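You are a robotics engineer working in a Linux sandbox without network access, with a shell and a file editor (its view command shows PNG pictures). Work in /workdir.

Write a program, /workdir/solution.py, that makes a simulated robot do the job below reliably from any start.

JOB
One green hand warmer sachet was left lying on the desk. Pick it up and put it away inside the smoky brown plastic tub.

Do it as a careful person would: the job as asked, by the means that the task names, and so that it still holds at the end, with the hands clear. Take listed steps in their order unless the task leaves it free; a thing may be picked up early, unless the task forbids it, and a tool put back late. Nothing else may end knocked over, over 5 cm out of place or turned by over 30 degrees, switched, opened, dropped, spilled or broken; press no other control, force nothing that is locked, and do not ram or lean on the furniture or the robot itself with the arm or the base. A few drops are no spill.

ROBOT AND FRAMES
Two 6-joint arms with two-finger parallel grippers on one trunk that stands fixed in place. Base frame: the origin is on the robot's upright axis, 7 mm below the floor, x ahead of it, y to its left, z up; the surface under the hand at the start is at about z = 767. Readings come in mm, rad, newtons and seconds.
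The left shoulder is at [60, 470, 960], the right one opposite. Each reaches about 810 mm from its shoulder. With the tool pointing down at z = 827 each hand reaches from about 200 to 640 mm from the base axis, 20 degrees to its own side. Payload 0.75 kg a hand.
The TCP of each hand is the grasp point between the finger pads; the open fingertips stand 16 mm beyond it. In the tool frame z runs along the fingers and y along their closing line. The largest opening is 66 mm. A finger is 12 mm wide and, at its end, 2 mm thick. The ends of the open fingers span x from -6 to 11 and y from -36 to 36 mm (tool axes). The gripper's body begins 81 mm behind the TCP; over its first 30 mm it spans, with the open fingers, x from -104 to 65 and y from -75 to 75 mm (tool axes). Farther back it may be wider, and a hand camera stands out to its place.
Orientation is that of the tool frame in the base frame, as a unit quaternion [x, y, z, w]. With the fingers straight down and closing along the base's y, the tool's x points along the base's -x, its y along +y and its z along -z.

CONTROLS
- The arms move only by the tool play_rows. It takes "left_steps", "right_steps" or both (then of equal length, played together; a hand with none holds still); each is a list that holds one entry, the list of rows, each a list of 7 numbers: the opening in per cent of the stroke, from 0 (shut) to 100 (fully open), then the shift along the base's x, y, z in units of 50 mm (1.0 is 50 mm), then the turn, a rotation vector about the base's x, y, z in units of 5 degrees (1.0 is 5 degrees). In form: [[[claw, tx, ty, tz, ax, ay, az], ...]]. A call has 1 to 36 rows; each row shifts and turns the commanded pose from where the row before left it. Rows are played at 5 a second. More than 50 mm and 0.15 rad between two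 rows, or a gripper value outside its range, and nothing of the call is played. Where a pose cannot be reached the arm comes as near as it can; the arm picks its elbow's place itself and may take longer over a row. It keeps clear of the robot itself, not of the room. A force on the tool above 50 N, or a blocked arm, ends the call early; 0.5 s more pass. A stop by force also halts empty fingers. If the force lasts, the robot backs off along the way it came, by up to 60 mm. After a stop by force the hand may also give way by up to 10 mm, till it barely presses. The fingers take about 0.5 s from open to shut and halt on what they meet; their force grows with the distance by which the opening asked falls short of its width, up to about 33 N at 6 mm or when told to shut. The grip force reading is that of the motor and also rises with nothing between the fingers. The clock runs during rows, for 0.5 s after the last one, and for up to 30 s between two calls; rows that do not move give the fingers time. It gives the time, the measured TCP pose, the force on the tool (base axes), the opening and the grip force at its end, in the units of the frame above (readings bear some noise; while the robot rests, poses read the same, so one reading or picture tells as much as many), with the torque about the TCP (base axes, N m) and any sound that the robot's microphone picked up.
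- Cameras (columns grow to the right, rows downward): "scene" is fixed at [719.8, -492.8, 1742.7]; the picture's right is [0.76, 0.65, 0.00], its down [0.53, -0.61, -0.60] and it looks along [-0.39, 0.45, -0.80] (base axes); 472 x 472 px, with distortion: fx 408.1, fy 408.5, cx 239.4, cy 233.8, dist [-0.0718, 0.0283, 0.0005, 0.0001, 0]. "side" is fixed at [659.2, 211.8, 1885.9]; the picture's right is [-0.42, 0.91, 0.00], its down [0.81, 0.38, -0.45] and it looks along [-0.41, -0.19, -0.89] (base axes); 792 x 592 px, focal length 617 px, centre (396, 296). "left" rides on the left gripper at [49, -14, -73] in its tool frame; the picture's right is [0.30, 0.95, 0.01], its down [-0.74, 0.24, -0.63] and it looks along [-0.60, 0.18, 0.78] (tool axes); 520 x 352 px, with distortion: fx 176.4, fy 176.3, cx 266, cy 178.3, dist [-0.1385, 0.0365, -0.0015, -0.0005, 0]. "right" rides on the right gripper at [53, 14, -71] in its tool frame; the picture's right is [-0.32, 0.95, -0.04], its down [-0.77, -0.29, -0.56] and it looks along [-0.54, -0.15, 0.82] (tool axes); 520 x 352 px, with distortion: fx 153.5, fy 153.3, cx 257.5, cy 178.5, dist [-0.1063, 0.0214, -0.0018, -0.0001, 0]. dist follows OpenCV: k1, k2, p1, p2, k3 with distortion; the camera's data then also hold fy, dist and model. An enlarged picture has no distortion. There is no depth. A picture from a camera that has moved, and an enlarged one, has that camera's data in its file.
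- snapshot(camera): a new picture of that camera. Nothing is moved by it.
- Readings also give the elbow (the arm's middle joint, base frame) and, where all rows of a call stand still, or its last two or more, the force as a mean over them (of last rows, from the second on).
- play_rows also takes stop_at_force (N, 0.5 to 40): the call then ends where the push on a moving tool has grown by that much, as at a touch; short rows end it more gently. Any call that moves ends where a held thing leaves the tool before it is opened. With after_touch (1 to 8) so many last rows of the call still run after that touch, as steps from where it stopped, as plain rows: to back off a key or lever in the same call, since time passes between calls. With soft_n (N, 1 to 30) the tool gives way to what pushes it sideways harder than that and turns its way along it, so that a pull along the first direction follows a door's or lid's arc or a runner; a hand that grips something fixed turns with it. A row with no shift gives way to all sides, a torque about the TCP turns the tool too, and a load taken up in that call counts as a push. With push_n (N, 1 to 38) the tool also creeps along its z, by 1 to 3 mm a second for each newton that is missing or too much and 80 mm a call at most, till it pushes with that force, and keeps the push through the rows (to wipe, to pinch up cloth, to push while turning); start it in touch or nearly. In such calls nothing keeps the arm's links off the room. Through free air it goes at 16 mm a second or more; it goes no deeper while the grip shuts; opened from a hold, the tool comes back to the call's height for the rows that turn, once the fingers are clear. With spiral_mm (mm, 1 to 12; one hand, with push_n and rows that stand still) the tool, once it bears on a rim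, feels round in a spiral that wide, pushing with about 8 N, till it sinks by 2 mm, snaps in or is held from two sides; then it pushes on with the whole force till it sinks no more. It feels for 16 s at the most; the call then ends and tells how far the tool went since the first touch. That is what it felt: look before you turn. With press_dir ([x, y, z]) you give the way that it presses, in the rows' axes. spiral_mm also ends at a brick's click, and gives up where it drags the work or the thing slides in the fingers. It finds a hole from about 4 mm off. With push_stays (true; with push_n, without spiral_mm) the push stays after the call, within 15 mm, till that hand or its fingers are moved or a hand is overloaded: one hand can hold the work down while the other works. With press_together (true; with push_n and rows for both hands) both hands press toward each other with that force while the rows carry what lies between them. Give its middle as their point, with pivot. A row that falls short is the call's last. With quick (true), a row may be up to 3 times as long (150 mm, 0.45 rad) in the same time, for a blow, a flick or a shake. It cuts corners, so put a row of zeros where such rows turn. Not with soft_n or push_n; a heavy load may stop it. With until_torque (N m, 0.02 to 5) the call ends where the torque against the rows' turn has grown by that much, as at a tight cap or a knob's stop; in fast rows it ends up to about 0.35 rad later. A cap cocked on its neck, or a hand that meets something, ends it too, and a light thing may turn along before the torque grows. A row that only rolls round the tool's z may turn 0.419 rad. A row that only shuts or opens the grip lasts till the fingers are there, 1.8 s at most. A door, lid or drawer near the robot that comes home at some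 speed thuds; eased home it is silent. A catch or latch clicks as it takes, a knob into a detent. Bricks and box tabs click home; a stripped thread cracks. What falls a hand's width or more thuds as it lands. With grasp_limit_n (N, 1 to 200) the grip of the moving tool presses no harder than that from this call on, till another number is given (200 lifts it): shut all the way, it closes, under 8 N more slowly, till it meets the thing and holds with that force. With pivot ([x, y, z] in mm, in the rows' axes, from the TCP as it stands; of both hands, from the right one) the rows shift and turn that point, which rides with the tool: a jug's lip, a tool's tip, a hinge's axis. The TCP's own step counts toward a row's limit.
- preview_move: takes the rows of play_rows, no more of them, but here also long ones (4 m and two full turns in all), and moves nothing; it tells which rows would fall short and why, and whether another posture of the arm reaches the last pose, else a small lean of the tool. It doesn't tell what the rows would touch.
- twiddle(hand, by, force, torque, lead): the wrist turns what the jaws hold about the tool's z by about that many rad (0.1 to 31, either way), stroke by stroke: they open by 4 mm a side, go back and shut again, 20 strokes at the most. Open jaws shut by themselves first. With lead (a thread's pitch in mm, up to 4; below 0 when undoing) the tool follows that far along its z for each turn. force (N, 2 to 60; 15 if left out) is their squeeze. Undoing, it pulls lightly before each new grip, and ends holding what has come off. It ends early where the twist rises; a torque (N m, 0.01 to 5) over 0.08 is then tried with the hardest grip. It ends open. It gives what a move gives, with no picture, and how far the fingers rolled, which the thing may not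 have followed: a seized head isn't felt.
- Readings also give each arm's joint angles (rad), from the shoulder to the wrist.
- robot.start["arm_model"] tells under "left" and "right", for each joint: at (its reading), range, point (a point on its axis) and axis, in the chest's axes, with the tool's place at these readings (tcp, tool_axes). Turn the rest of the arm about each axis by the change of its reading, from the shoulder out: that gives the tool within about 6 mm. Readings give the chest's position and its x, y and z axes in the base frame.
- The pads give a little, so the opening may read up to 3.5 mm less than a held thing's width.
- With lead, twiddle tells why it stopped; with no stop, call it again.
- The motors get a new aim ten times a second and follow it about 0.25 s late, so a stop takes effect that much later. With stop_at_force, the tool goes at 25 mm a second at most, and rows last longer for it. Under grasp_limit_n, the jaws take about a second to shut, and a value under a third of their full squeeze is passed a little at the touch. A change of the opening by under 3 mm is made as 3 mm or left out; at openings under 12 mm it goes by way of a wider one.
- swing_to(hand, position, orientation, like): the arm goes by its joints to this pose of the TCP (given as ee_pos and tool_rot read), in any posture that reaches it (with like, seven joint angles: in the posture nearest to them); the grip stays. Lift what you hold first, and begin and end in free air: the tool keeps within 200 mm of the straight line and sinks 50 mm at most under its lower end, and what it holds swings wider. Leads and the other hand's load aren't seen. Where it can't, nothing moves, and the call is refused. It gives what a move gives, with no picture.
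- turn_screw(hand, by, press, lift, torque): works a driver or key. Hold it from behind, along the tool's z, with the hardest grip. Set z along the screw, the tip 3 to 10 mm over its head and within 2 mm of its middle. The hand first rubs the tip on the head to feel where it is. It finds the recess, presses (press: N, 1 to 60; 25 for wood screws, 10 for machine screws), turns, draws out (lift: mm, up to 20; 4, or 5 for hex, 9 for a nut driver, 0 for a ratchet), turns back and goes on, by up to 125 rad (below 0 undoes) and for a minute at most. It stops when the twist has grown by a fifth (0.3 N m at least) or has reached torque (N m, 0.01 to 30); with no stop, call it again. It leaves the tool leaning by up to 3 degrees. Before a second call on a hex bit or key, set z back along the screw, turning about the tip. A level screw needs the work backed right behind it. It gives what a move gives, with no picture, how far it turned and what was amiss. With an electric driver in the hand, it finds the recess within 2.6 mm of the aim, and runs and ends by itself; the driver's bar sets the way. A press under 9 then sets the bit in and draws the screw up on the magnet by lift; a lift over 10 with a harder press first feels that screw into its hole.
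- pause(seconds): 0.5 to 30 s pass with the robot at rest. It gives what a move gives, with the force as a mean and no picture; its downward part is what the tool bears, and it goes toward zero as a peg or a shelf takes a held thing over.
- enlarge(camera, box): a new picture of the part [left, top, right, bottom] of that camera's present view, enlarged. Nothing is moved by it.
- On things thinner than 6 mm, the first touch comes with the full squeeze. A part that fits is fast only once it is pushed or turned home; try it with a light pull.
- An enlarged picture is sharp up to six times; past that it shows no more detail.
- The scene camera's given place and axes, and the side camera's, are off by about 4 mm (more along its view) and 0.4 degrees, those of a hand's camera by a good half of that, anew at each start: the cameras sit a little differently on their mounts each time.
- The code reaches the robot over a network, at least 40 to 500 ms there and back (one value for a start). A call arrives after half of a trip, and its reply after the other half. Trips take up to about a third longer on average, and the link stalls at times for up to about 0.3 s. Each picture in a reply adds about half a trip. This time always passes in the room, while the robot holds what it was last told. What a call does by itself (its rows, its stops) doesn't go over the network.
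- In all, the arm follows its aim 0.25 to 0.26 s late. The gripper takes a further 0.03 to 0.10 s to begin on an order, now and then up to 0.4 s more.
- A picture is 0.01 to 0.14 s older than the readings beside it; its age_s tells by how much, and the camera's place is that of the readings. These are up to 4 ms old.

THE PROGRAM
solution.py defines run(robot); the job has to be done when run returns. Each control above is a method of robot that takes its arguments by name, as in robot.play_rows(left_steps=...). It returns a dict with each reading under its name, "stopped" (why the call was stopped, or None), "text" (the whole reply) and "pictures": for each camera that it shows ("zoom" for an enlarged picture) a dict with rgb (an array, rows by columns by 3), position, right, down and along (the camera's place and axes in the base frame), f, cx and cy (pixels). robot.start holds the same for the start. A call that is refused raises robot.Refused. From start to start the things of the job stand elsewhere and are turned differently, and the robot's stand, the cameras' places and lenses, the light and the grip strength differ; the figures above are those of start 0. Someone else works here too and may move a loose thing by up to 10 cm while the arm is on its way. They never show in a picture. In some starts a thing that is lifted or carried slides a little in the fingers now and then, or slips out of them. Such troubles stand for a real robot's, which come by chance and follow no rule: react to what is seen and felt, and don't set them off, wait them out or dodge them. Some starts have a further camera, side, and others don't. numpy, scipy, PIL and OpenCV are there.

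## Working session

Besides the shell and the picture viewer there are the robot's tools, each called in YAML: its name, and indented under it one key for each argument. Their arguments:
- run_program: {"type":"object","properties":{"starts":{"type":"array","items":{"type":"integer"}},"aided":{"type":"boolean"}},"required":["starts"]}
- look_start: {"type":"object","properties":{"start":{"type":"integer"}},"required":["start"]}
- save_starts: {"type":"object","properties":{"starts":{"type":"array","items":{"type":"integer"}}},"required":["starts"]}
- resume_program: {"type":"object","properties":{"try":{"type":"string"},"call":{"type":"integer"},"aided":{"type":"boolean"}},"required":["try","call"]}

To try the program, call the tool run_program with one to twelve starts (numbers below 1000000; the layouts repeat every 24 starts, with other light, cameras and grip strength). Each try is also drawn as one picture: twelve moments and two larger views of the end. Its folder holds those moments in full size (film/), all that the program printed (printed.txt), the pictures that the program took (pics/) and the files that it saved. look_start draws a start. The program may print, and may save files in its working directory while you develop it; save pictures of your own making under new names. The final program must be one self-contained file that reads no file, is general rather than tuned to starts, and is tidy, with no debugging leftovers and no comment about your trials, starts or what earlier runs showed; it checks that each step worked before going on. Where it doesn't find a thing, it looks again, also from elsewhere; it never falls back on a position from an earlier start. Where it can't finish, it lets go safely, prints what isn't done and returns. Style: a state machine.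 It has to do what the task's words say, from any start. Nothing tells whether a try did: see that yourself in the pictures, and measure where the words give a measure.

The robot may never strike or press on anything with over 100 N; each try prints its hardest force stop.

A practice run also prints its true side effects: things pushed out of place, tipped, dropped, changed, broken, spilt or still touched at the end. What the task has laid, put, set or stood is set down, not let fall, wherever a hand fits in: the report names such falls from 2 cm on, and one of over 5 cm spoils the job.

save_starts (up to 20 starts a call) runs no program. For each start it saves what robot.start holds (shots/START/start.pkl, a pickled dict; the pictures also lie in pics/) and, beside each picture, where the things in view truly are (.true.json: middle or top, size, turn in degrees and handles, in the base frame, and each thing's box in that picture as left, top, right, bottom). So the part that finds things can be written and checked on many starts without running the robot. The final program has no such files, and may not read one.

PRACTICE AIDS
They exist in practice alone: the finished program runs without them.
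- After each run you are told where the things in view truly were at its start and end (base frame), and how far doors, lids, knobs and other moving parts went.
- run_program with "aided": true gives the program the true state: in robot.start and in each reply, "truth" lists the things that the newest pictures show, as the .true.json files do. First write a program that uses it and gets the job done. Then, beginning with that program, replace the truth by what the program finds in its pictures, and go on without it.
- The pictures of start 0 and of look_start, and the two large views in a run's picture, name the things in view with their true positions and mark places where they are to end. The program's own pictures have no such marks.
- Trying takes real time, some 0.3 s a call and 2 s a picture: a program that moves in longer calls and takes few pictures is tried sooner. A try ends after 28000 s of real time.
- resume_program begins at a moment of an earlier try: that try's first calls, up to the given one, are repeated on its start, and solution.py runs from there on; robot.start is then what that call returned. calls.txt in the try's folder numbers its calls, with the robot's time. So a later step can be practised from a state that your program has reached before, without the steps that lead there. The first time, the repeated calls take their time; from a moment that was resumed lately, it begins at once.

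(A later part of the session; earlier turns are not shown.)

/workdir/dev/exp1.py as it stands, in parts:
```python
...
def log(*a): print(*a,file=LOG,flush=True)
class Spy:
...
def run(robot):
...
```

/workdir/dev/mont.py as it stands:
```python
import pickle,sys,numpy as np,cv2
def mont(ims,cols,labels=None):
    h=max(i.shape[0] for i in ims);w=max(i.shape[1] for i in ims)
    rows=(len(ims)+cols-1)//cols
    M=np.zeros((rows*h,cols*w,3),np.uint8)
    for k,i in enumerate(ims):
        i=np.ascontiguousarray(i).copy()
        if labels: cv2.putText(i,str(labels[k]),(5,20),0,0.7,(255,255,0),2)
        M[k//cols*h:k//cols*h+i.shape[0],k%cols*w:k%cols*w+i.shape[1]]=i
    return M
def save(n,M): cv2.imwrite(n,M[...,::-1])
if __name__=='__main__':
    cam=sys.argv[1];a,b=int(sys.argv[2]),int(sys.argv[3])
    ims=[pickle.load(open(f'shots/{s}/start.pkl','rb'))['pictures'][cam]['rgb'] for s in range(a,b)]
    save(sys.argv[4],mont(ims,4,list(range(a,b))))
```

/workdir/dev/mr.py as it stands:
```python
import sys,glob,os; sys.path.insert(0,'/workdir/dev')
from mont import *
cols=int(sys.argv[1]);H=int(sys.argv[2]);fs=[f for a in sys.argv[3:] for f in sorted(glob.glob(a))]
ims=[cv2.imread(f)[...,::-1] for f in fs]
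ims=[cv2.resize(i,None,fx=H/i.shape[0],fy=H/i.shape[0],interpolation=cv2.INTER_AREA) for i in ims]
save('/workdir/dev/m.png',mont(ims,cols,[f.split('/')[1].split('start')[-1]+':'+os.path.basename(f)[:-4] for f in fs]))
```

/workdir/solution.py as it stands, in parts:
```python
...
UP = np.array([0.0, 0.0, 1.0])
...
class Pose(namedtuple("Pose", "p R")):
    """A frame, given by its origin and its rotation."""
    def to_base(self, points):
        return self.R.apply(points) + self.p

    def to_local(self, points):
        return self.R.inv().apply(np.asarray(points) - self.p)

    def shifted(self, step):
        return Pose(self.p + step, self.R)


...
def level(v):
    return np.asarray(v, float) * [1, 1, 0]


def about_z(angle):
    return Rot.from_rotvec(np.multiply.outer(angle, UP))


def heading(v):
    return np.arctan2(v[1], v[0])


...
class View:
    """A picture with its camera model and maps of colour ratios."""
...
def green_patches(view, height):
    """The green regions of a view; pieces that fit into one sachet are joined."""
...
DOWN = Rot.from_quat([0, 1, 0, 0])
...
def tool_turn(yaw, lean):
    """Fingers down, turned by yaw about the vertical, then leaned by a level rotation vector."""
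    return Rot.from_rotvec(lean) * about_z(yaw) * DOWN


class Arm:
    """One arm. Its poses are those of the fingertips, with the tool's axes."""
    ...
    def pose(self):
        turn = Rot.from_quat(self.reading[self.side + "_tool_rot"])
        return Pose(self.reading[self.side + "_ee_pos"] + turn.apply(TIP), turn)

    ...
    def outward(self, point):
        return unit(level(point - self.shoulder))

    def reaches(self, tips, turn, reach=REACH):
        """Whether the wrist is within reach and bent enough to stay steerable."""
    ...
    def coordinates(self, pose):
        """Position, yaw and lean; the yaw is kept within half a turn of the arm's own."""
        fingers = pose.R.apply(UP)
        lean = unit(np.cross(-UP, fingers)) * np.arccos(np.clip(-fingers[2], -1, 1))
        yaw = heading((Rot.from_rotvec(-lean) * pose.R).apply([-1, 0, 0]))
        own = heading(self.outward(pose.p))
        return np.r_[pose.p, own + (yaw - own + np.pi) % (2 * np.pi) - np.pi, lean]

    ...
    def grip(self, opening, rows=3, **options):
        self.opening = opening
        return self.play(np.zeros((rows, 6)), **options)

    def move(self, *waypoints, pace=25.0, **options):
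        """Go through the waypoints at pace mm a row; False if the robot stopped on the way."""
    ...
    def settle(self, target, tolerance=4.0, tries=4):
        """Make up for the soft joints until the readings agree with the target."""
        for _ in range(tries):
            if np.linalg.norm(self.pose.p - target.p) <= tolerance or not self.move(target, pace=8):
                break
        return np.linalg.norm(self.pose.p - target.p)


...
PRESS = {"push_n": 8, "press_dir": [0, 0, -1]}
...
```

run_program:
  starts: [0,1,2,3,9,11,19,21]
  aided: true

```text
start 0: the program ran to its end; ended at 52 s after 24 calls; force stops 0; side effects: none; picture: runs/007_start0/film.png
truly, at the start (base frame, mm): hand warmer sachet middle [446.0, -417.0, 771.0], turned 78.0 degrees; smoky brown tub middle [368.0, -215.0, 828.0], turned -160.0 degrees
truly, at the end (base frame, mm): hand warmer sachet middle [333.0, -238.0, 780.0]; smoky brown tub middle [369.0, -218.0, 828.0], turned -160.0 degrees; mug middle [633.0, -405.0, 815.0], turned 175.0 degrees; side unit top drawer middle [485.0, -360.0, 626.0], slid to 0.0 (shut 0.0, open 360.0); lid middle [782.0, -346.0, 977.0], turned -47.0 degrees; desk lamp middle [754.0, -192.0, 995.0], turned -86.0 degrees; water bottle middle [782.0, -346.0, 874.0], turned -47.0 degrees
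truly, parts that move: side unit top drawer slides from 0 (shut) to 360 (open) mm: 0 at the start, 0 to 0 on the way, 0 at the end; desk fan speed dial turns from 0 (shut) to 120 (open) degrees: 0 at the start, 0 to 0 on the way, 0 at the end; side unit middle drawer slides from 0 (shut) to 360 (open) mm: 27.5 at the start, 27.5 to 27.5 on the way, 27.5 at the end

start 1: the program ran to its end; ended at 65 s after 29 calls; force stops 0; side effects: none; picture: runs/007_start1/film.png
truly, at the start (base frame, mm): hand warmer sachet middle [606.0, -99.0, 767.0], turned 31.0 degrees; smoky brown tub middle [495.0, 87.0, 824.0], turned 33.0 degrees
truly, at the end (base frame, mm): hand warmer sachet middle [621.0, 9.0, 768.0]; smoky brown tub middle [495.0, 87.0, 824.0], turned 33.0 degrees; mug middle [753.0, 103.0, 811.0], turned -108.0 degrees; marker pen middle [469.0, 30.0, 590.0], turned -130.0 degrees; side unit top drawer middle [597.0, -11.0, 622.0], slid to 64.1 (shut 0.0, open 360.0); stock card middle [541.0, -69.0, 581.0], turned -46.0 degrees; desk lamp middle [730.0, 340.0, 991.0], turned -44.0 degrees
truly, parts that move: side unit top drawer slides from 0 (shut) to 360 (open) mm: 64.1 at the start, 64.1 to 64.1 on the way, 64.1 at the end; ink pad lid turns from 0 (shut) to 115 (open) degrees: -0 at the start, -0 to -0 on the way, -0 at the end; desk fan speed dial turns from 0 (shut) to 120 (open) degrees: 0 at the start, 0 to 0 on the way, 0 at the end; side unit middle drawer slides from 0 (shut) to 360 (open) mm: 0 at the start, 0 to 0 on the way, 0 at the end

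start 2: the program ran to its end; ended at 64 s after 29 calls; force stops 0; side effects: warmer was dropped, not set down; hand warmer sachet was let fall 8 cm into its place; picture: runs/007_start2/film.png
truly, at the start (base frame, mm): hand warmer sachet middle [637.0, -190.0, 758.0], turned -11.0 degrees; smoky brown tub middle [397.0, 112.0, 816.0], turned -138.0 degrees
truly, at the end (base frame, mm): hand warmer sachet middle [385.0, 167.0, 797.0]; smoky brown tub middle [397.0, 112.0, 816.0], turned -138.0 degrees; mug middle [672.0, 19.0, 802.0], turned -118.0 degrees; lid middle [745.0, 160.0, 965.0], turned -110.0 degrees; water bottle middle [745.0, 160.0, 861.0], turned -110.0 degrees; side unit top drawer middle [563.0, 5.0, 614.0], slid to 0.0 (shut 0.0, open 360.0); desk lamp middle [681.0, 300.0, 983.0], turned -50.0 degrees; desk lamp switch middle [766.0, 310.0, 777.0], slid to -0.0 (shut 0.0, open 2.0)
truly, parts that move: side unit top drawer slides from 0 (shut) to 360 (open) mm: 0 at the start, 0 to 0 on the way, 0 at the end; desk fan speed dial turns from 0 (shut) to 120 (open) degrees: 0 at the start, 0 to 0 on the way, 0 at the end; desk fan vanes turns from 0 (shut) to 180 (open) degrees: 0 at the start, 0 to 0 on the way, 0 at the end; side unit middle drawer slides from 0 (shut) to 360 (open) mm: 36 at the start, 36 to 36 on the way, 36 at the end; desk lamp switch slides from 0 (shut) to 2 (open) mm: -0 at the start, -0 to -0 on the way, -0 at the end

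start 3: the program ran to its end; ended at 97 s after 40 calls; force stops 0; side effects: warmer was dropped, not set down; hand warmer sachet was let fall 15 cm into its place; picture: runs/007_start3/film.png
truly, at the start (base frame, mm): hand warmer sachet middle [488.0, -124.0, 761.0], turned 141.0 degrees; smoky brown tub middle [353.0, 34.0, 819.0], turned 139.0 degrees
truly, at the end (base frame, mm): hand warmer sachet middle [445.0, -112.0, 763.0]; smoky brown tub middle [353.0, 34.0, 819.0], turned 139.0 degrees; mug middle [743.0, 23.0, 805.0], turned -62.0 degrees; lid middle [757.0, 201.0, 968.0], turned -71.0 degrees
truly, parts that move: side unit top drawer slides from 0 (shut) to 360 (open) mm: 0 at the start, 0 to 0 on the way, 0 at the end; desk fan speed dial turns from 0 (shut) to 120 (open) degrees: 0 at the start, 0 to 0 on the way, 0 at the end; desk fan vanes turns from 0 (shut) to 180 (open) degrees: 0 at the start, 0 to 0 on the way, 0 at the end

start 9: the program ran to its end; ended at 68 s after 31 calls; force stops 0; side effects: warmer was dropped, not set down; hand warmer sachet was let fall 14 cm into its place; picture: runs/007_start9/film.png
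truly, at the start (base frame, mm): hand warmer sachet middle [579.0, -36.0, 761.0], turned -98.0 degrees; smoky brown tub middle [401.0, 149.0, 819.0], turned -141.0 degrees
truly, at the end (base frame, mm): hand warmer sachet middle [423.0, 154.0, 779.0]; smoky brown tub middle [401.0, 149.0, 819.0], turned -141.0 degrees; mug middle [694.0, 51.0, 805.0], turned -89.0 degrees; side unit top drawer middle [550.0, 36.0, 616.0], slid to 44.0 (shut 0.0, open 360.0); desk lamp middle [657.0, 377.0, 985.0], turned -42.0 degrees
truly, parts that move: side unit top drawer slides from 0 (shut) to 360 (open) mm: 44 at the start, 44 to 44 on the way, 44 at the end; desk fan speed dial turns from 0 (shut) to 120 (open) degrees: 0 at the start, 0 to 0 on the way, 0 at the end; side unit middle drawer slides from 0 (shut) to 360 (open) mm: 29.8 at the start, 29.8 to 29.8 on the way, 29.8 at the end

start 11: the program ran to its end; ended at 91 s after 45 calls; force stops 0; side effects: none; picture: runs/007_start11/film.png
truly, at the start (base frame, mm): hand warmer sachet middle [496.0, -67.0, 767.0], turned -53.0 degrees; smoky brown tub middle [415.0, 89.0, 825.0], turned 32.0 degrees
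truly, at the end (base frame, mm): hand warmer sachet middle [454.0, 98.0, 778.0]; smoky brown tub middle [418.0, 91.0, 825.0], turned 32.0 degrees; mug middle [681.0, 81.0, 811.0], turned -160.0 degrees; lid middle [766.0, 182.0, 974.0], turned -61.0 degrees; water bottle middle [766.0, 182.0, 870.0], turned -61.0 degrees; side unit top drawer middle [580.0, 21.0, 623.0], slid to 0.0 (shut 0.0, open 360.0); desk lamp middle [659.0, 329.0, 992.0], turned -43.0 degrees; desk lamp switch middle [743.0, 350.0, 786.0], slid to -0.0 (shut 0.0, open 2.0)
truly, parts that move: side unit top drawer slides from 0 (shut) to 360 (open) mm: 0 at the start, 0 to 0 on the way, 0 at the end; side unit middle drawer slides from 0 (shut) to 360 (open) mm: 0 at the start, 0 to 0 on the way, 0 at the end; desk lamp switch slides from 0 (shut) to 2 (open) mm: -0 at the start, -0 to -0 on the way, -0 at the end

start 19: the program ran to its end; ended at 96 s after 42 calls; force stops 0; side effects: none; picture: runs/007_start19/film.png
truly, at the start (base frame, mm): hand warmer sachet middle [579.0, -206.0, 762.0], turned -87.0 degrees; smoky brown tub middle [443.0, 48.0, 820.0], turned -139.0 degrees
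truly, at the end (base frame, mm): hand warmer sachet middle [475.0, 49.0, 769.0]; smoky brown tub middle [448.0, 44.0, 820.0], turned -140.0 degrees; mug middle [758.0, 68.0, 806.0], turned -70.0 degrees; side unit top drawer middle [617.0, -12.0, 618.0], slid to 0.0 (shut 0.0, open 360.0); desk lamp middle [732.0, 284.0, 987.0], turned -49.0 degrees; desk lamp switch middle [817.0, 295.0, 781.0], slid to -0.0 (shut 0.0, open 2.0); lid middle [910.0, 142.0, 969.0], turned -78.0 degrees; water bottle middle [910.0, 142.0, 865.0], turned -78.0 degrees
truly, parts that move: side unit top drawer slides from 0 (shut) to 360 (open) mm: 0 at the start, 0 to 0 on the way, 0 at the end; desk fan speed dial turns from 0 (shut) to 120 (open) degrees: 0 at the start, 0 to 0 on the way, 0 at the end; side unit middle drawer slides from 0 (shut) to 360 (open) mm: 0 at the start, 0 to 0 on the way, 0 at the end; desk lamp switch slides from 0 (shut) to 2 (open) mm: -0 at the start, -0 to -0 on the way, -0 at the end

start 21: the program ran to its end; ended at 73 s after 30 calls; force stops 1, the hardest at 50 N; side effects: none; picture: runs/007_start21/film.png
truly, at the start (base frame, mm): hand warmer sachet middle [609.0, -107.0, 773.0], turned 59.0 degrees; smoky brown tub middle [355.0, 100.0, 830.0], turned 42.0 degrees; mug middle [644.0, 114.0, 817.0], turned -122.0 degrees; lid middle [738.0, 292.0, 979.0], turned -100.0 degrees
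truly, at the end (base frame, mm): hand warmer sachet middle [555.0, -89.0, 775.0]; smoky brown tub middle [438.0, 102.0, 830.0], turned 42.0 degrees; mug middle [644.0, 114.0, 817.0], turned -122.0 degrees; side unit top drawer middle [548.0, 80.0, 628.0], slid to 0.0 (shut 0.0, open 360.0); lid middle [738.0, 292.0, 979.0], turned -100.0 degrees; desk lamp middle [605.0, 392.0, 997.0], turned -38.0 degrees; water bottle middle [738.0, 292.0, 876.0], turned -100.0 degrees; desk lamp switch middle [686.0, 420.0, 791.0], slid to -0.0 (shut 0.0, open 2.0)
truly, parts that move: side unit top drawer slides from 0 (shut) to 360 (open) mm: 0 at the start, 0 to 0 on the way, 0 at the end; desk fan speed dial turns from 0 (shut) to 120 (open) degrees: 0 at the start, 0 to 0 on the way, 0 at the end; desk fan vanes turns from 0 (shut) to 180 (open) degrees: 0 at the start, 0 to 0 on the way, 0 at the end; desk lamp switch slides from 0 (shut) to 2 (open) mm: -0 at the start, -0 to -0 on the way, -0 at the end
```

```bash
cd /workdir; for s in 0 1 2 3 9 11 19 21; do echo "== $s"; grep -v '^  \|^grasp\|^place' runs/007_start$s/log.txt | sed -E 's/([0-9]\.[0-9]{2})[0-9]+/\1/g' | tr '\n' ';' | tr -s ' '; echo; done
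```

```text
== 0
look [ 447.3 -410.2 764. ] 1.11 False old [ 445.6 -414.8 764. ];touch [ 403.5 -403.3 772.6] aim [ 401.4 -400.6 764. ];PINCH 1.2;TUBFIT 0.65 [-17.4 9.8 -6.2] [ 3.1 6. -4.6];TUBFIT 0.27 [-6.6 1.1 -2.4] [ 1.6 4.9 -4.4];at [-0.4 0.8 42.3];BEFORE [367.0, -224.0, 796.0] 768.60;AFTER [333.0, -238.0, 780.0];
== 1
look [605.6 -99.3 764. ] 1.01 False old [606.2 -96.1 764. ];touch [ 632.8 -137.6 766.8] aim [ 627.8 -138.9 764. ];PINCH 0.9;TUBFIT 0.67 [-2.4 -3.8 2.1] [-2.6 1.6 0.6];TUBFIT 0.46 [-5.4 -0.2 0.2] [-2. 1.3 2.3];at [-41.9 5.6 78.7];BEFORE [621.0, 9.0, 768.0] 762.75;AFTER [621.0, 9.0, 768.0];
== 2
look [ 627. -191.3 764. ] 0.92 False old [ 631.8 -180.6 764. ];touch [ 625.6 -235.6 756.8] aim [ 620.9 -234.4 764. ];PINCH 1.6;TUBFIT 0.50 [-4.9 -0.6 -1.3] [-3.4 -0.5 3.5];TUBFIT 0.15 [-3.9 -0.3 1.5] [-3.8 -0.6 3. ];at [37. -5.2 46. ];BEFORE [385.0, 167.0, 797.0] 752.84;AFTER [385.0, 167.0, 797.0];
== 3
look [ 492.6 -127.8 764. ] 0.94 False old [ 493.1 -119.7 764. ];touch [ 530.5 -127.2 757.1] aim [ 529. -128.5 764. ];PINCH 0.0;look [ 468.4 -139. 757.1] 0.96 False old [ 492.6 -127.8 764. ];touch [ 506.4 -134.2 757. ] aim [ 505.6 -133.5 757.1];PINCH 1.4;TUBFIT 0.41 [4.9 5. 2.9] [ 0.2 -1.7 0.4];TUBFIT 0.21 [4.3 5.9 1.3] [-1.6 -3.3 -1.4];at [-0.9 -0.6 37.8];BEFORE [445.0, -112.0, 763.0] 753.00;AFTER [445.0, -112.0, 763.0];
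== 9
look [581.5 -40.3 764. ] 0.91 False old [581. -32.6 764. ];touch [538.2 -29.6 758.5] aim [536.9 -32.4 764. ];PINCH 1.2;TUBFIT 0.48 [14.1 3.3 8. ] [-3.4 -1.2 0.6];TUBFIT 0.27 [10.4 5.2 1.6] [-1.7 -1. 1.5];at [-43. 10.8 70.9];BEFORE [423.0, 154.0, 779.0] 754.47;AFTER [423.0, 154.0, 779.0];
== 11
look [498.8 -65.5 764. ] 1.01 False old [492.4 -69.6 764. ];touch [461.4 -95.1 763.4] aim [462.5 -93.6 764. ];PINCH 0.0;look [ 546. -119. 763.4] 0.92 False old [498.8 -65.5 764. ];look [ 551.2 -118.2 763.4] 1.02 False old [ 546. -119. 763.4];touch [ 519.2 -147.4 764.3] aim [ 516.3 -148.3 763.4];PINCH 1.7;TUBFIT 0.55 [10.4 7.3 -7.4] [-3.3 -1. 1. ];TUBFIT 0.17 [11.8 4.8 -1.2] [-3.9 -0.4 1.1];at [35.2 -7.3 38.7];BEFORE [469.0, 108.0, 787.0] 760.30;AFTER [454.0, 98.0, 778.0];
== 19
look [ 583. -209.9 764. ] 1.01 False old [ 579.8 -203.8 764. ];touch [ 553.1 -179. 759.4] aim [ 551.8 -180.8 764. ];PINCH 0.0;look [ 642.7 -242.9 759.4] 1.07 False old [ 583. -209.9 764. ];look [ 640.7 -244. 759.4] 1.04 False old [ 642.7 -242.9 759.4];touch [ 597.3 -243.1 759.5] aim [ 593.5 -245.1 759.4];PINCH 1.3;TUBFIT 0.51 [ 8.4 -2.4 -4.4] [-3.6 0.6 0.7];TUBFIT 0.20 [18.8 -8. -8.7] [-3.5 -1. -0.3];at [42.2 0.7 40.8];BEFORE [491.0, 63.0, 779.0] 755.48;AFTER [475.0, 49.0, 769.0];
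== 21
look [ 619. -106. 764.] 1.15 False old [ 606.1 -122.1 764. ];touch [580.3 -76.4 772. ] aim [576.3 -78.8 764. ];PINCH 1.2;TUBFIT 0.52 [ 12.9 1.5 -10.1] [-3.9 -2.1 2.2];TUBFIT 0.03 [12.1 5. -3.2] [-3. -2.4 2.2];at [44.2 -0.1 85.7];BEFORE [555.0, -89.0, 775.0] 768.03;AFTER [555.0, -89.0, 775.0];
```

```bash
cd /workdir; for s in 1 2 3 9 21; do echo "== $s"; tac runs/007_start$s/log.txt | sed '/^touch/q' | tac | grep '^  ' | head -9 | sed -E 's/\[[^]]*\] ->//; s/F \[[^]]*\]//; s/\.[0-9]([],])/\1/g' | tr -s ' ' | tr -d ',' | awk -v s=$s '{if(s!=21) sub(/T .*/,""); print}' | cut -c1-170 | tr '\n' ';'; echo; done; python3 - <<'E'
import glob,subprocess
fs=[f for s in (1,2,9,11) for f in sorted(glob.glob(f'runs/007_start{s}/pics/*right.png'))[-6:-1]]
subprocess.run(['python3','dev/mr.py','5','240']+fs)
E
```

```text
== 1
 29.7 [635 -143 781] w 1.6 32.6 S [636 -117 770] ; 32.8 [623 -145 858] w 0.9 32.8 S [627 -129 815] ; 37.1 [629 -141 1008] w 1.8 32.6 S [633 -132 961] ; 39.8 [538 -33 1017] w 0.0 23.2 stopped in row 10 (right hand): the held thing left the tool; the commanded pose is now the measured one S [621 9 768] ; 44.3 [451 64 1016] w 0.0 23.6 S [621 9 768] ; 45.7 [450 68 1005] w 0.0 23.1 S [621 9 768] ; 49.8 [453 70 920] w 0.0 23.1 S [621 9 768] ; 50.9 [453 70 912] w 0.0 23.8 S [621 9 768] ; 54.2 [455 65 862] w 0.0 23.6 S [621 9 768] ;
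== 2
 27.5 [621 -229 772] w 1.8 7.7 S [630 -197 761] ; 30.5 [613 -237 855] w 1.6 6.8 S [613 -221 812] ; 34.4 [620 -234 997] w 0.6 4.4 S [626 -215 944] ; 39.8 [419 109 1017] w 0.4 2.9 S [436 130 968] ; 41.3 [417 113 970] w 0.6 3.4 S [426 154 924] ; 42.7 [421 111 983] w 0.6 3.6 S [430 138 931] ; 43.9 [421 111 994] w 0.6 4.0 S [432 137 943] ; 48.3 [413 119 904] w 0.0 0.0 stopped in row 17 (right hand): the held thing left the tool; the commanded pose is now the measured one S [385 167 797] ; 50.2 [415 120 874] w 0.0 0.1 S [385 167 797] ;
== 3
 60.5 [502 -124 773] w 7.2 5.1 S [479 -124 763] ; 63.9 [499 -136 864] w 1.4 27.0 S [479 -117 841] ; 68.8 [505 -132 998] w 0.0 16.1 stopped in row 10 (right hand): the held thing left the tool; the commanded pose is now the measured one S [445 -112 763] ; 72.6 [349 26 986] w 0.0 15.6 S [445 -112 763] ; 74.1 [348 27 987] w 0.0 15.6 S [445 -112 763] ; 79.3 [351 32 886] w 0.0 15.8 S [445 -112 763] ; 81.0 [353 33 866] w 0.0 15.9 S [445 -112 763] ; 85.4 [361 32 812] w 0.0 16.0 S [445 -112 763] ; 86.8 [358 32 808] w 0.0 15.5 S [445 -112 763] ;
== 9
 28.8 [539 -32 772] w 1.0 33.0 S [571 -28 763] ; 32.1 [531 -38 851] w 1.2 32.9 S [549 -36 817] ; 36.7 [536 -33 1002] w 1.4 33.1 S [551 -23 966] ; 40.4 [367 116 1031] w 1.2 32.9 S [388 115 988] ; 42.2 [364 122 1002] w 1.0 33.3 S [366 113 949] ; 44.9 [368 128 1004] w 0.0 25.7 stopped in row 3 (right hand): the held thing left the tool; the commanded pose is now the measured one S [423 154 779] ; 48.4 [370 129 926] w 0.0 25.9 S [423 154 779] ; 49.8 [370 129 906] w 0.0 26.1 S [423 154 779] ; 51.1 [371 130 912] w 0.0 25.7 S [423 154 779] ;
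== 21
 29.2 [576 -72 786] w 1.2 33.0 S [586 -104 777] T [355 100 830]; 32.4 [570 -81 866] w 1.2 33.1 S [571 -101 823] T [355 100 830]; 35.6 [570 -81 871] w 0.0 21.9 stopped in row 1 (right hand): the held thing left the tool; the commanded pose is now the measured one S [555 -89 775] T [355 100 830]; 40.7 [570 -80 1005] w 0.0 21.2 S [555 -89 775] T [355 100 830]; 42.4 [568 -82 1024] w 0.0 22.2 S [555 -89 775] T [355 100 830]; 47.1 [383 77 1049] w 0.0 21.6 S [555 -89 775] T [355 100 830]; 49.4 [360 106 1022] w 0.0 22.2 S [555 -89 775] T [355 100 830]; 55.2 [379 112 880] w 0.0 21.8 S [555 -89 775] T [437 99 830]; 56.6 [382 111 866] w 0.0 21.5 S [555 -89 775] T [437 99 830];
```

View /workdir/dev/m.png

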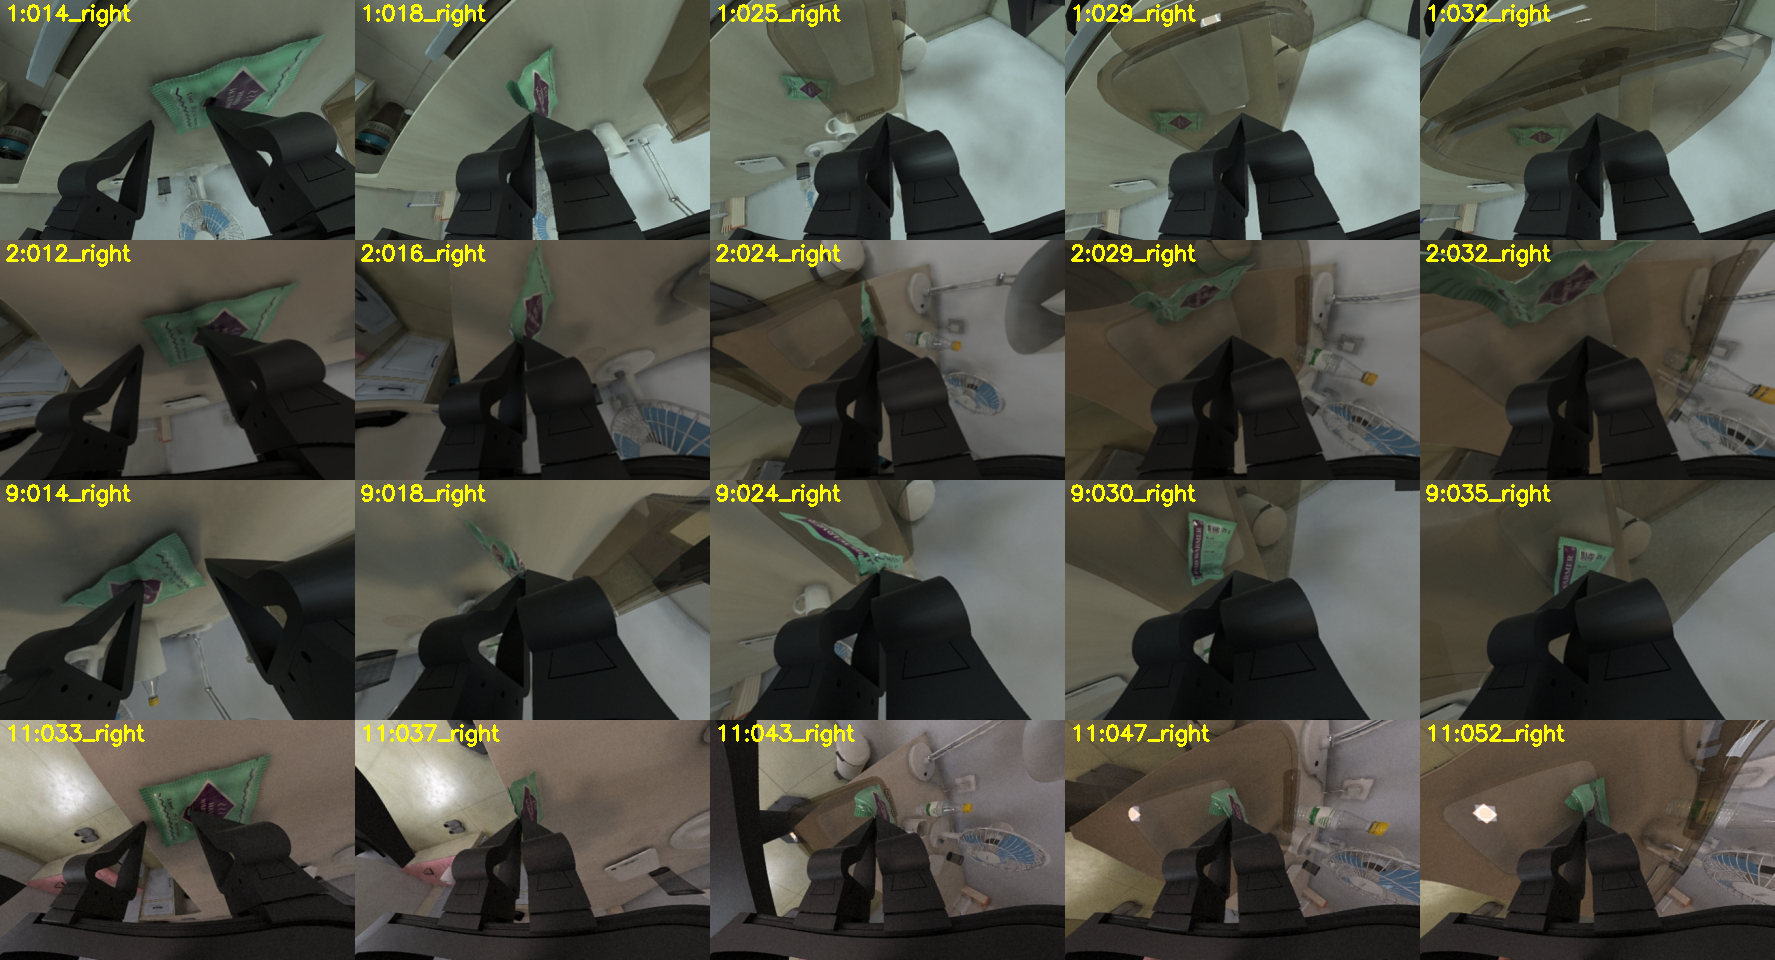

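```bash
cd /workdir; grep -n 'stopped' runs/007_start21/log.txt | cut -c1-260 | tail -2; sed '/^def run/,$d' dev/exp1.py > dev/spy.py; cat > dev/exp2.py <<'E'
VAR=[dict(ax='L',op=66,off=0,lim=200,cl=0),dict(ax='L',op=66,off=0,lim=5,cl=0),dict(ax='L',op=66,off=0,lim=200,cl=4),
     dict(ax='L',op=60,off=22,lim=200,cl=0),dict(ax='L',op=60,off=22,lim=5,cl=0),dict(ax='L',op=60,off=22,lim=200,cl=4),
     dict(ax='S',op=66,off=0,lim=200,cl=0),dict(ax='S',op=66,off=0,lim=5,cl=0),dict(ax='S',op=66,off=0,lim=200,cl=4)]
REP=2
E
cat > dev/exp2b.py <<'E'
def run(robot):
    robot=Spy(robot)
    arm,oth=Arm(robot,'right'),Arm(robot,'left')
    S=lambda:np.array(robot.T['hand warmer sachet']['centre'])
    desk=robot.T['hand warmer sachet']['foot_top_z'][0];home=S()
    oth.move(oth.pose.shifted(50*UP),Pose(np.array([260,440,1130.]),DOWN),pace=35)
    see=lambda:View(robot.snapshot(camera='right')['pictures']['right'])
    rng=np.random.default_rng(int(robot.start['pictures']['scene']['f']*10))
    def turn(p,yaw):
        for tilt in range(10,60,5):
            R=tool_turn(yaw,-np.radians(tilt)*about_z(yaw).apply([0,1,0]))
            if arm.reaches(p,R,580)[0]:break
        return R
    for i in np.concatenate([rng.permutation(len(VAR)) for _ in range(REP)]):
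        V=VAR[i];c=level(S())+(desk+4)*UP;own=heading(arm.outward(c))
        if abs(S()[2]-desk)>30:break
        R=turn(c,own);look=Pose(Pose(c,R).to_base([-21,0,-85]),R)
        arm.opening=V['op'];arm.move(look.shifted(50*UP),look)
        patch=max(green_patches(see(),desk+4),key=lambda p:p.share*(np.linalg.norm(p.centre-c)<120))
        b=cv2.boxPoints(cv2.minAreaRect(patch.outline));e=sorted([b[1]-b[0],b[2]-b[1]],key=np.linalg.norm)[V['ax']=='L']
        roll=(heading(e)-own)%np.pi-np.pi/2;y=about_z(own+roll).apply([0,1,0])
        p=patch.centre+V['off']*y*(1 if roll>0 else -1);g=Pose(p,turn(p,own+roll))
        arm.move(g.shifted(60*UP),g.shifted(20*UP),pace=15);arm.settle(g.shifted(20*UP),5,2)
        P=dict(PRESS,push_n=V.get('push',8))
        for k in range(5):
            z=arm.pose.p[2];arm.grip(V['op'],6,**P)
            if z-arm.pose.p[2]<1.2 and k:break
        s0=arm.pose.to_local(S())
        for w in V.get('via',[]): arm.grip(w,2,**P)
        arm.grip(V['cl'],5,grasp_limit_n=V['lim'],**P);w0=arm.width
        if 'then' in V: arm.grip(V['then'][0],3,grasp_limit_n=V['then'][1])
        R=turn(home,heading(arm.outward(home)));t0=arm.reading['time_s'];tr=[];ok=True
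        H=lambda d,z,a=0:Pose(home+about_z(own).apply([0,d,z]),Rot.from_rotvec(a*R.apply(UP))*R)
        for w in [arm.pose.shifted(130*UP),H(0,200),H(-70,120,1),H(0,120,-1),H(-70,120,1),H(0,120,0)]:
            arm.move(w,pace=15);q=arm.pose.to_local(S());tr.append(q)
            if S()[2]<desk+22: ok=False;break
            if len(tr)==1:see()
        log('RES',i,'OK' if ok else 'MISS' if len(tr)==1 else 'SLIP',len(tr),'w',w0,arm.width,'gf',arm.reading['right_gripper_force'],'tilt %.0f'%np.degrees(np.linalg.norm(arm.coordinates(g)[4:])),s0.round(),tr[0].round(),tr[-1 if ok or len(tr)==1 else -2].round())
        if ok: arm.move(H(0,25),pace=12);arm.settle(H(0,25),6,2)
        arm.grip(66,3,grasp_limit_n=200);arm.move(arm.pose.shifted(90*UP));robot.snapshot(camera='scene')
E
cat src/[a-d]_*.py dev/spy.py dev/exp2.py dev/exp2b.py > solution.py
cat > dev/res.py <<'E'
import sys,glob,collections
D=collections.defaultdict(list)
for f in sorted(glob.glob(f'runs/{sys.argv[1]}_*/log.txt')):
    for l in open(f):
        if l.startswith('RES'):
            w=l.split();D[int(w[1])].append((f.split('start')[1].split('/')[0],w[2],' '.join(w[3:]).replace('. ',' ').replace('.]',']').replace('[ ','[')))
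for k in sorted(D):
    print(k,dict(collections.Counter(x[1] for x in D[k])),' '.join(x[0]+x[1][0] for x in D[k] if x[1]!='OK'))
    if len(sys.argv)>2:
        for x in D[k][::int(sys.argv[2])]: print('    ',*x)
E
```

```text
13:    35.6 [ -2.5  -2.  159.4] -> [570.7, -81.2, 871.6] F [5.6, 4.8, 1.2] w 0.0 21.9 stopped in row 1 (right hand): the held thing left the tool; the commanded pose is now the measured one S [555.0, -89.0, 775.0] T [355.0, 100.0, 830.0]
26:    64.2 [ -4.   -7.1 -39.8] -> [393.8, 124.6, 864.1] F [14.3, 24.4, 5.8] w 0.0 21.4 stopped in row 7 (right hand): the force on the tool passed its limit at 50 N (the readings are from after the stop); the commanded pose is now the measured one S [555.0, -
```

run_program:
  starts: [0,2,5,12,29]
  aided: true

```text
start 0: the program ran to its end; ended at 680 s after 285 calls; force stops 2, the hardest at 56 N; side effects: none; picture: runs/008_start0/film.png
truly, at the start (base frame, mm): hand warmer sachet middle [446.0, -417.0, 771.0], turned 78.0 degrees; smoky brown tub middle [368.0, -215.0, 828.0], turned -160.0 degrees
truly, at the end (base frame, mm): hand warmer sachet middle [453.0, -403.0, 777.0]; smoky brown tub middle [368.0, -215.0, 828.0], turned -160.0 degrees; mug middle [633.0, -405.0, 815.0], turned 175.0 degrees; side unit top drawer middle [485.0, -360.0, 626.0], slid to 0.0 (shut 0.0, open 360.0); water bottle middle [782.0, -346.0, 874.0], turned -47.0 degrees; lid middle [782.0, -346.0, 977.0], turned -47.0 degrees; desk fan speed dial middle [757.0, -623.0, 814.0], turned to 0.0 degrees (shut 0.0, open 120.0); desk lamp middle [754.0, -192.0, 995.0], turned -86.0 degrees; desk fan vanes middle [785.0, -621.0, 1032.0], turned to 0.0 degrees (shut 0.0, open 180.0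); desk fan middle [827.0, -618.0, 967.0], turned -86.0 degrees; desk lamp switch middle [829.0, -234.0, 789.0], slid to -0.0 (shut 0.0, open 2.0)
truly, parts that move: side unit top drawer slides from 0 (shut) to 360 (open) mm: 0 at the start, 0 to 0 on the way, 0 at the end; desk fan speed dial turns from 0 (shut) to 120 (open) degrees: 0 at the start, 0 to 0 on the way, 0 at the end; desk fan vanes turns from 0 (shut) to 180 (open) degrees: 0 at the start, 0 to 0 on the way, 0 at the end; desk lamp switch slides from 0 (shut) to 2 (open) mm: -0 at the start, -0 to -0 on the way, -0 at the end; side unit middle drawer slides from 0 (shut) to 360 (open) mm: 27.5 at the start, 27.5 to 27.5 on the way, 27.5 at the end

start 2: the program ran to its end; ended at 568 s after 285 calls; force stops 0; side effects: none; picture: runs/008_start2/film.png
truly, at the start (base frame, mm): hand warmer sachet middle [637.0, -190.0, 758.0], turned -11.0 degrees; smoky brown tub middle [397.0, 112.0, 816.0], turned -138.0 degrees
truly, at the end (base frame, mm): hand warmer sachet middle [635.0, -142.0, 762.0]; smoky brown tub middle [397.0, 112.0, 816.0], turned -138.0 degrees; mug middle [672.0, 19.0, 802.0], turned -118.0 degrees; lid middle [745.0, 160.0, 965.0], turned -110.0 degrees; water bottle middle [745.0, 160.0, 861.0], turned -110.0 degrees; desk fan vanes middle [959.0, -28.0, 1020.0], turned to 0.0 degrees (shut 0.0, open 180.0); desk fan speed dial middle [937.0, -46.0, 802.0], turned to 0.0 degrees (shut 0.0, open 120.0); side unit top drawer middle [563.0, 5.0, 614.0], slid to 0.0 (shut 0.0, open 360.0); desk fan middle [991.0, -1.0, 954.0], turned -50.0 degrees
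truly, parts that move: side unit top drawer slides from 0 (shut) to 360 (open) mm: 0 at the start, 0 to 0 on the way, 0 at the end; desk fan speed dial turns from 0 (shut) to 120 (open) degrees: 0 at the start, 0 to 0 on the way, 0 at the end; desk fan vanes turns from 0 (shut) to 180 (open) degrees: 0 at the start, 0 to 0 on the way, 0 at the end; side unit middle drawer slides from 0 (shut) to 360 (open) mm: 36 at the start, 36 to 36 on the way, 36 at the end; kitchen scale tare button slides from 0 (shut) to 2 (open) mm: -0 at the start, -0 to -0 on the way, -0 at the end

start 5: the program ran to its end; ended at 620 s after 268 calls; force stops 1, the hardest at 50 N; side effects: smoke tub was pushed out of place; smoke tub hangs over the edge; picture: runs/008_start5/film.png
truly, at the start (base frame, mm): hand warmer sachet middle [615.0, -165.0, 772.0], turned -166.0 degrees; smoky brown tub middle [418.0, -29.0, 830.0], turned -134.0 degrees
truly, at the end (base frame, mm): hand warmer sachet middle [600.0, -151.0, 774.0]; smoky brown tub middle [385.0, -69.0, 830.0], turned -130.0 degrees; mug middle [699.0, -1.0, 816.0], turned -135.0 degrees; lid middle [844.0, 84.0, 979.0], turned -19.0 degrees; side unit top drawer middle [586.0, -54.0, 628.0], slid to 0.0 (shut 0.0, open 360.0); water bottle middle [844.0, 84.0, 875.0], turned -19.0 degrees; desk fan vanes middle [983.0, -73.0, 1034.0], turned to 0.0 degrees (shut 0.0, open 180.0); desk fan speed dial middle [962.0, -93.0, 816.0], turned to 0.0 degrees (shut 0.0, open 120.0)
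truly, parts that move: side unit top drawer slides from 0 (shut) to 360 (open) mm: 0 at the start, 0 to 0 on the way, 0 at the end; desk fan speed dial turns from 0 (shut) to 120 (open) degrees: 0 at the start, 0 to 0 on the way, 0 at the end; desk fan vanes turns from 0 (shut) to 180 (open) degrees: 0 at the start, 0 to 0 on the way, 0 at the end; side unit middle drawer slides from 0 (shut) to 360 (open) mm: 0 at the start, 0 to 0 on the way, 0 at the end; desk lamp switch slides from 0 (shut) to 2 (open) mm: -0 at the start, -0 to -0 on the way, -0 at the end

start 12: the program ran to its end; ended at 642 s after 295 calls; force stops 1, the hardest at 50 N; side effects: warmer was dropped, not set down; hand warmer sachet was let fall 10 cm into its place; picture: runs/008_start12/film.png
truly, at the start (base frame, mm): hand warmer sachet middle [401.0, -529.0, 759.0], turned 140.0 degrees; smoky brown tub middle [337.0, -221.0, 817.0], turned 23.0 degrees; lid middle [688.0, -363.0, 966.0], turned -87.0 degrees; mug middle [532.0, -391.0, 803.0], turned -159.0 degrees
truly, at the end (base frame, mm): hand warmer sachet middle [358.0, -531.0, 760.0]; smoky brown tub middle [337.0, -221.0, 817.0], turned 23.0 degrees; mug middle [532.0, -391.0, 803.0], turned -159.0 degrees; lid middle [688.0, -363.0, 966.0], turned -87.0 degrees; desk fan vanes middle [730.0, -630.0, 1021.0], turned to 0.0 degrees (shut 0.0, open 180.0); water bottle middle [688.0, -363.0, 862.0], turned -87.0 degrees; desk fan speed dial middle [701.0, -632.0, 803.0], turned to 0.0 degrees (shut 0.0, open 120.0); side unit top drawer middle [382.0, -378.0, 614.0], slid to 43.3 (shut 0.0, open 360.0); desk fan middle [771.0, -626.0, 955.0], turned -85.0 degrees; kitchen scale middle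 [605.0, -869.0, 765.0], turned -90.0 degrees
truly, parts that move: side unit top drawer slides from 0 (shut) to 360 (open) mm: 43.3 at the start, 43.3 to 43.3 on the way, 43.3 at the end; desk fan speed dial turns from 0 (shut) to 120 (open) degrees: 0 at the start, 0 to 0 on the way, 0 at the end; desk fan vanes turns from 0 (shut) to 180 (open) degrees: 0 at the start, 0 to 0 on the way, 0 at the end; desk lamp switch slides from 0 (shut) to 2 (open) mm: -0 at the start, -0 to -0 on the way, -0 at the end; kitchen scale tare button slides from 0 (shut) to 2 (open) mm: -0 at the start, -0 to -0 on the way, -0 at the end

start 29: the program ran to its end; ended at 740 s after 290 calls; force stops 0; side effects: none; picture: runs/008_start29/film.png
truly, at the start (base frame, mm): hand warmer sachet middle [615.0, -165.0, 772.0], turned -166.0 degrees; smoky brown tub middle [418.0, -29.0, 830.0], turned -134.0 degrees
truly, at the end (base frame, mm): hand warmer sachet middle [616.0, -166.0, 775.0]; smoky brown tub middle [404.0, -24.0, 830.0], turned -135.0 degrees; mug middle [699.0, -1.0, 816.0], turned -135.0 degrees; lid middle [844.0, 84.0, 979.0], turned -19.0 degrees; water bottle middle [844.0, 84.0, 875.0], turned -19.0 degrees; desk fan vanes middle [983.0, -73.0, 1034.0], turned to 0.0 degrees (shut 0.0, open 180.0); desk fan speed dial middle [962.0, -93.0, 816.0], turned to 0.0 degrees (shut 0.0, open 120.0)
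truly, parts that move: side unit top drawer slides from 0 (shut) to 360 (open) mm: 0 at the start, 0 to 0 on the way, 0 at the end; desk fan speed dial turns from 0 (shut) to 120 (open) degrees: 0 at the start, 0 to 0 on the way, 0 at the end; desk fan vanes turns from 0 (shut) to 180 (open) degrees: 0 at the start, 0 to 0 on the way, 0 at the end
```

```bash
cd /workdir; python3 dev/res.py 008 3
```

```text
0 {'OK': 6, 'SLIP': 2, 'MISS': 2} 0S 29S 5M 5M
     0 OK 6 w 1.6 0.9 gf 32.6 tilt 10 [9 -8 -3] [6 -9 -4] [-1 -8 18]
     12 OK 6 w 6.5 1.4 gf 29.7 tilt 10 [-4 3 -5] [-10 -3 -11] [-13 -1 -3]
     29 OK 6 w 1.8 1.8 gf 22.5 tilt 30 [-6 0 6] [-10 1 2] [-10 -0 -0]
     5 MISS 1 w 0.0 0.0 gf 25.9 tilt 55 [43 -3 22] [106 2 73] [106 2 73]
1 {'MISS': 6, 'OK': 3, 'SLIP': 1} 0M 0M 12M 2S 2M 5M 5M
     0 MISS 1 w 57.4 30.7 gf 0.1 tilt 10 [16 -3 -4] [24 1 29] [24 1 29]
     12 MISS 1 w 59.8 31.0 gf 0.0 tilt 10 [1 7 -5] [9 4 111] [9 4 111]
     29 OK 6 w 21.2 2.2 gf 7.6 tilt 55 [7 -9 5] [5 -7 5] [9 5 9]
     5 MISS 1 w 0.0 0.0 gf 0.0 tilt 55 [47 -5 23] [106 3 73] [106 3 73]
2 {'OK': 5, 'MISS': 4, 'SLIP': 1} 2M 2M 29M 29S 5M
     0 OK 6 w 5.0 4.7 gf 2.4 tilt 10 [-0 -8 -1] [3 -5 8] [0 -5 8]
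     12 OK 6 w 5.3 5.3 gf 6.2 tilt 10 [1 2 -6] [-1 1 -17] [-1 2 -16]
     29 MISS 1 w 4.0 3.6 gf 0.0 tilt 15 [-16 -79 1] [57 -58 99] [57 -58 99]
     5 MISS 1 w 3.6 3.6 gf 0.1 tilt 55 [46 -13 26] [105 -6 71] [105 -6 71]
3 {'SLIP': 1, 'MISS': 5, 'OK': 4} 0S 0M 2M 2M 5M 5M
     0 SLIP 6 w 1.6 0.0 gf 23.6 tilt 10 [-3 13 -2] [-8 8 3] [9 -4 16]
     12 OK 6 w 4.7 3.8 gf 5.0 tilt 10 [1 23 -5] [5 1 -1] [5 1 0]
     29 OK 6 w 1.8 1.8 gf 21.8 tilt 10 [-6 25 -1] [2 8 17] [-9 7 16]
     5 MISS 1 w 0.0 0.0 gf 25.8 tilt 45 [18 21 16] [71 35 75] [71 35 75]
4 {'MISS': 8, 'OK': 2} 0M 0M 12M 12M 2M 2M 29M 5M
     0 MISS 1 w 56.1 24.2 gf 0.1 tilt 10 [-5 21 -6] [1 17 33] [1 17 33]
     12 MISS 1 w 54.6 20.9 gf 0.0 tilt 10 [2 -17 -5] [21 -12 113] [21 -12 113]
     29 OK 6 w 3.2 1.8 gf 4.8 tilt 20 [-8 20 0] [-5 8 12] [-4 7 13]
     5 MISS 1 w 0.0 0.0 gf 6.3 tilt 55 [51 -2 30] [116 -3 77] [116 -3 77]
5 {'OK': 4, 'SLIP': 1, 'MISS': 5} 12S 12M 2M 29M 29M 5M
     0 OK 6 w 5.3 4.0 gf 0.7 tilt 10 [5 -28 -1] [9 -12 16] [-0 -10 18]
     12 MISS 1 w 4.3 4.0 gf 0.0 tilt 10 [-2 27 2] [17 6 117] [17 6 117]
     29 MISS 1 w 8.6 4.0 gf 0.2 tilt 15 [-8 -27 -0] [-13 -15 19] [-13 -15 19]
     5 MISS 1 w 3.9 3.9 gf 0.1 tilt 55 [45 10 30] [102 25 75] [102 25 75]
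6 {'OK': 8, 'MISS': 2} 29M 5M
     0 OK 6 w 1.6 0.9 gf 32.7 tilt 10 [-11 1 -7] [-18 6 -7] [-8 16 3]
     12 OK 6 w 1.8 1.8 gf 30.5 tilt 10 [3 7 -17] [5 1 -18] [8 1 -20]
     29 OK 6 w 6.5 1.4 gf 21.3 tilt 55 [12 -6 4] [11 1 3] [10 1 2]
     5 OK 6 w 2.1 1.8 gf 8.6 tilt 15 [-5 -3 1] [-4 2 2] [0 2 3]
7 {'OK': 4, 'MISS': 6} 0M 12M 2M 2M 29M 29M
     0 OK 6 w 10.8 1.9 gf 12.6 tilt 10 [-8 1 -7] [-12 -0 -5] [-11 -13 8]
     12 MISS 1 w 64.9 31.9 gf 0.0 tilt 10 [-4 -1 -3] [15 -14 107] [15 -14 107]
     29 MISS 1 w 47.2 7.6 gf 0.1 tilt 40 [-3 8 -1] [55 23 57] [55 23 57]
     5 OK 6 w 21.9 2.1 gf 6.1 tilt 20 [-1 2 0] [2 3 -3] [2 3 -4]
8 {'OK': 7, 'SLIP': 1, 'MISS': 2} 12S 2M 5M
     0 OK 6 w 2.8 3.7 gf 1.6 tilt 10 [-2 -2 -10] [-4 7 -9] [-3 0 -7]
     12 SLIP 4 w 6.2 3.7 gf 0.1 tilt 10 [-2 -4 -3] [0 2 10] [8 3 13]
     29 OK 6 w 5.8 3.6 gf 0.5 tilt 55 [12 -3 15] [26 6 36] [13 -3 31]
     5 OK 6 w 4.8 4.2 gf 1.3 tilt 15 [-2 -2 -1] [-3 3 1] [-1 3 1]
```

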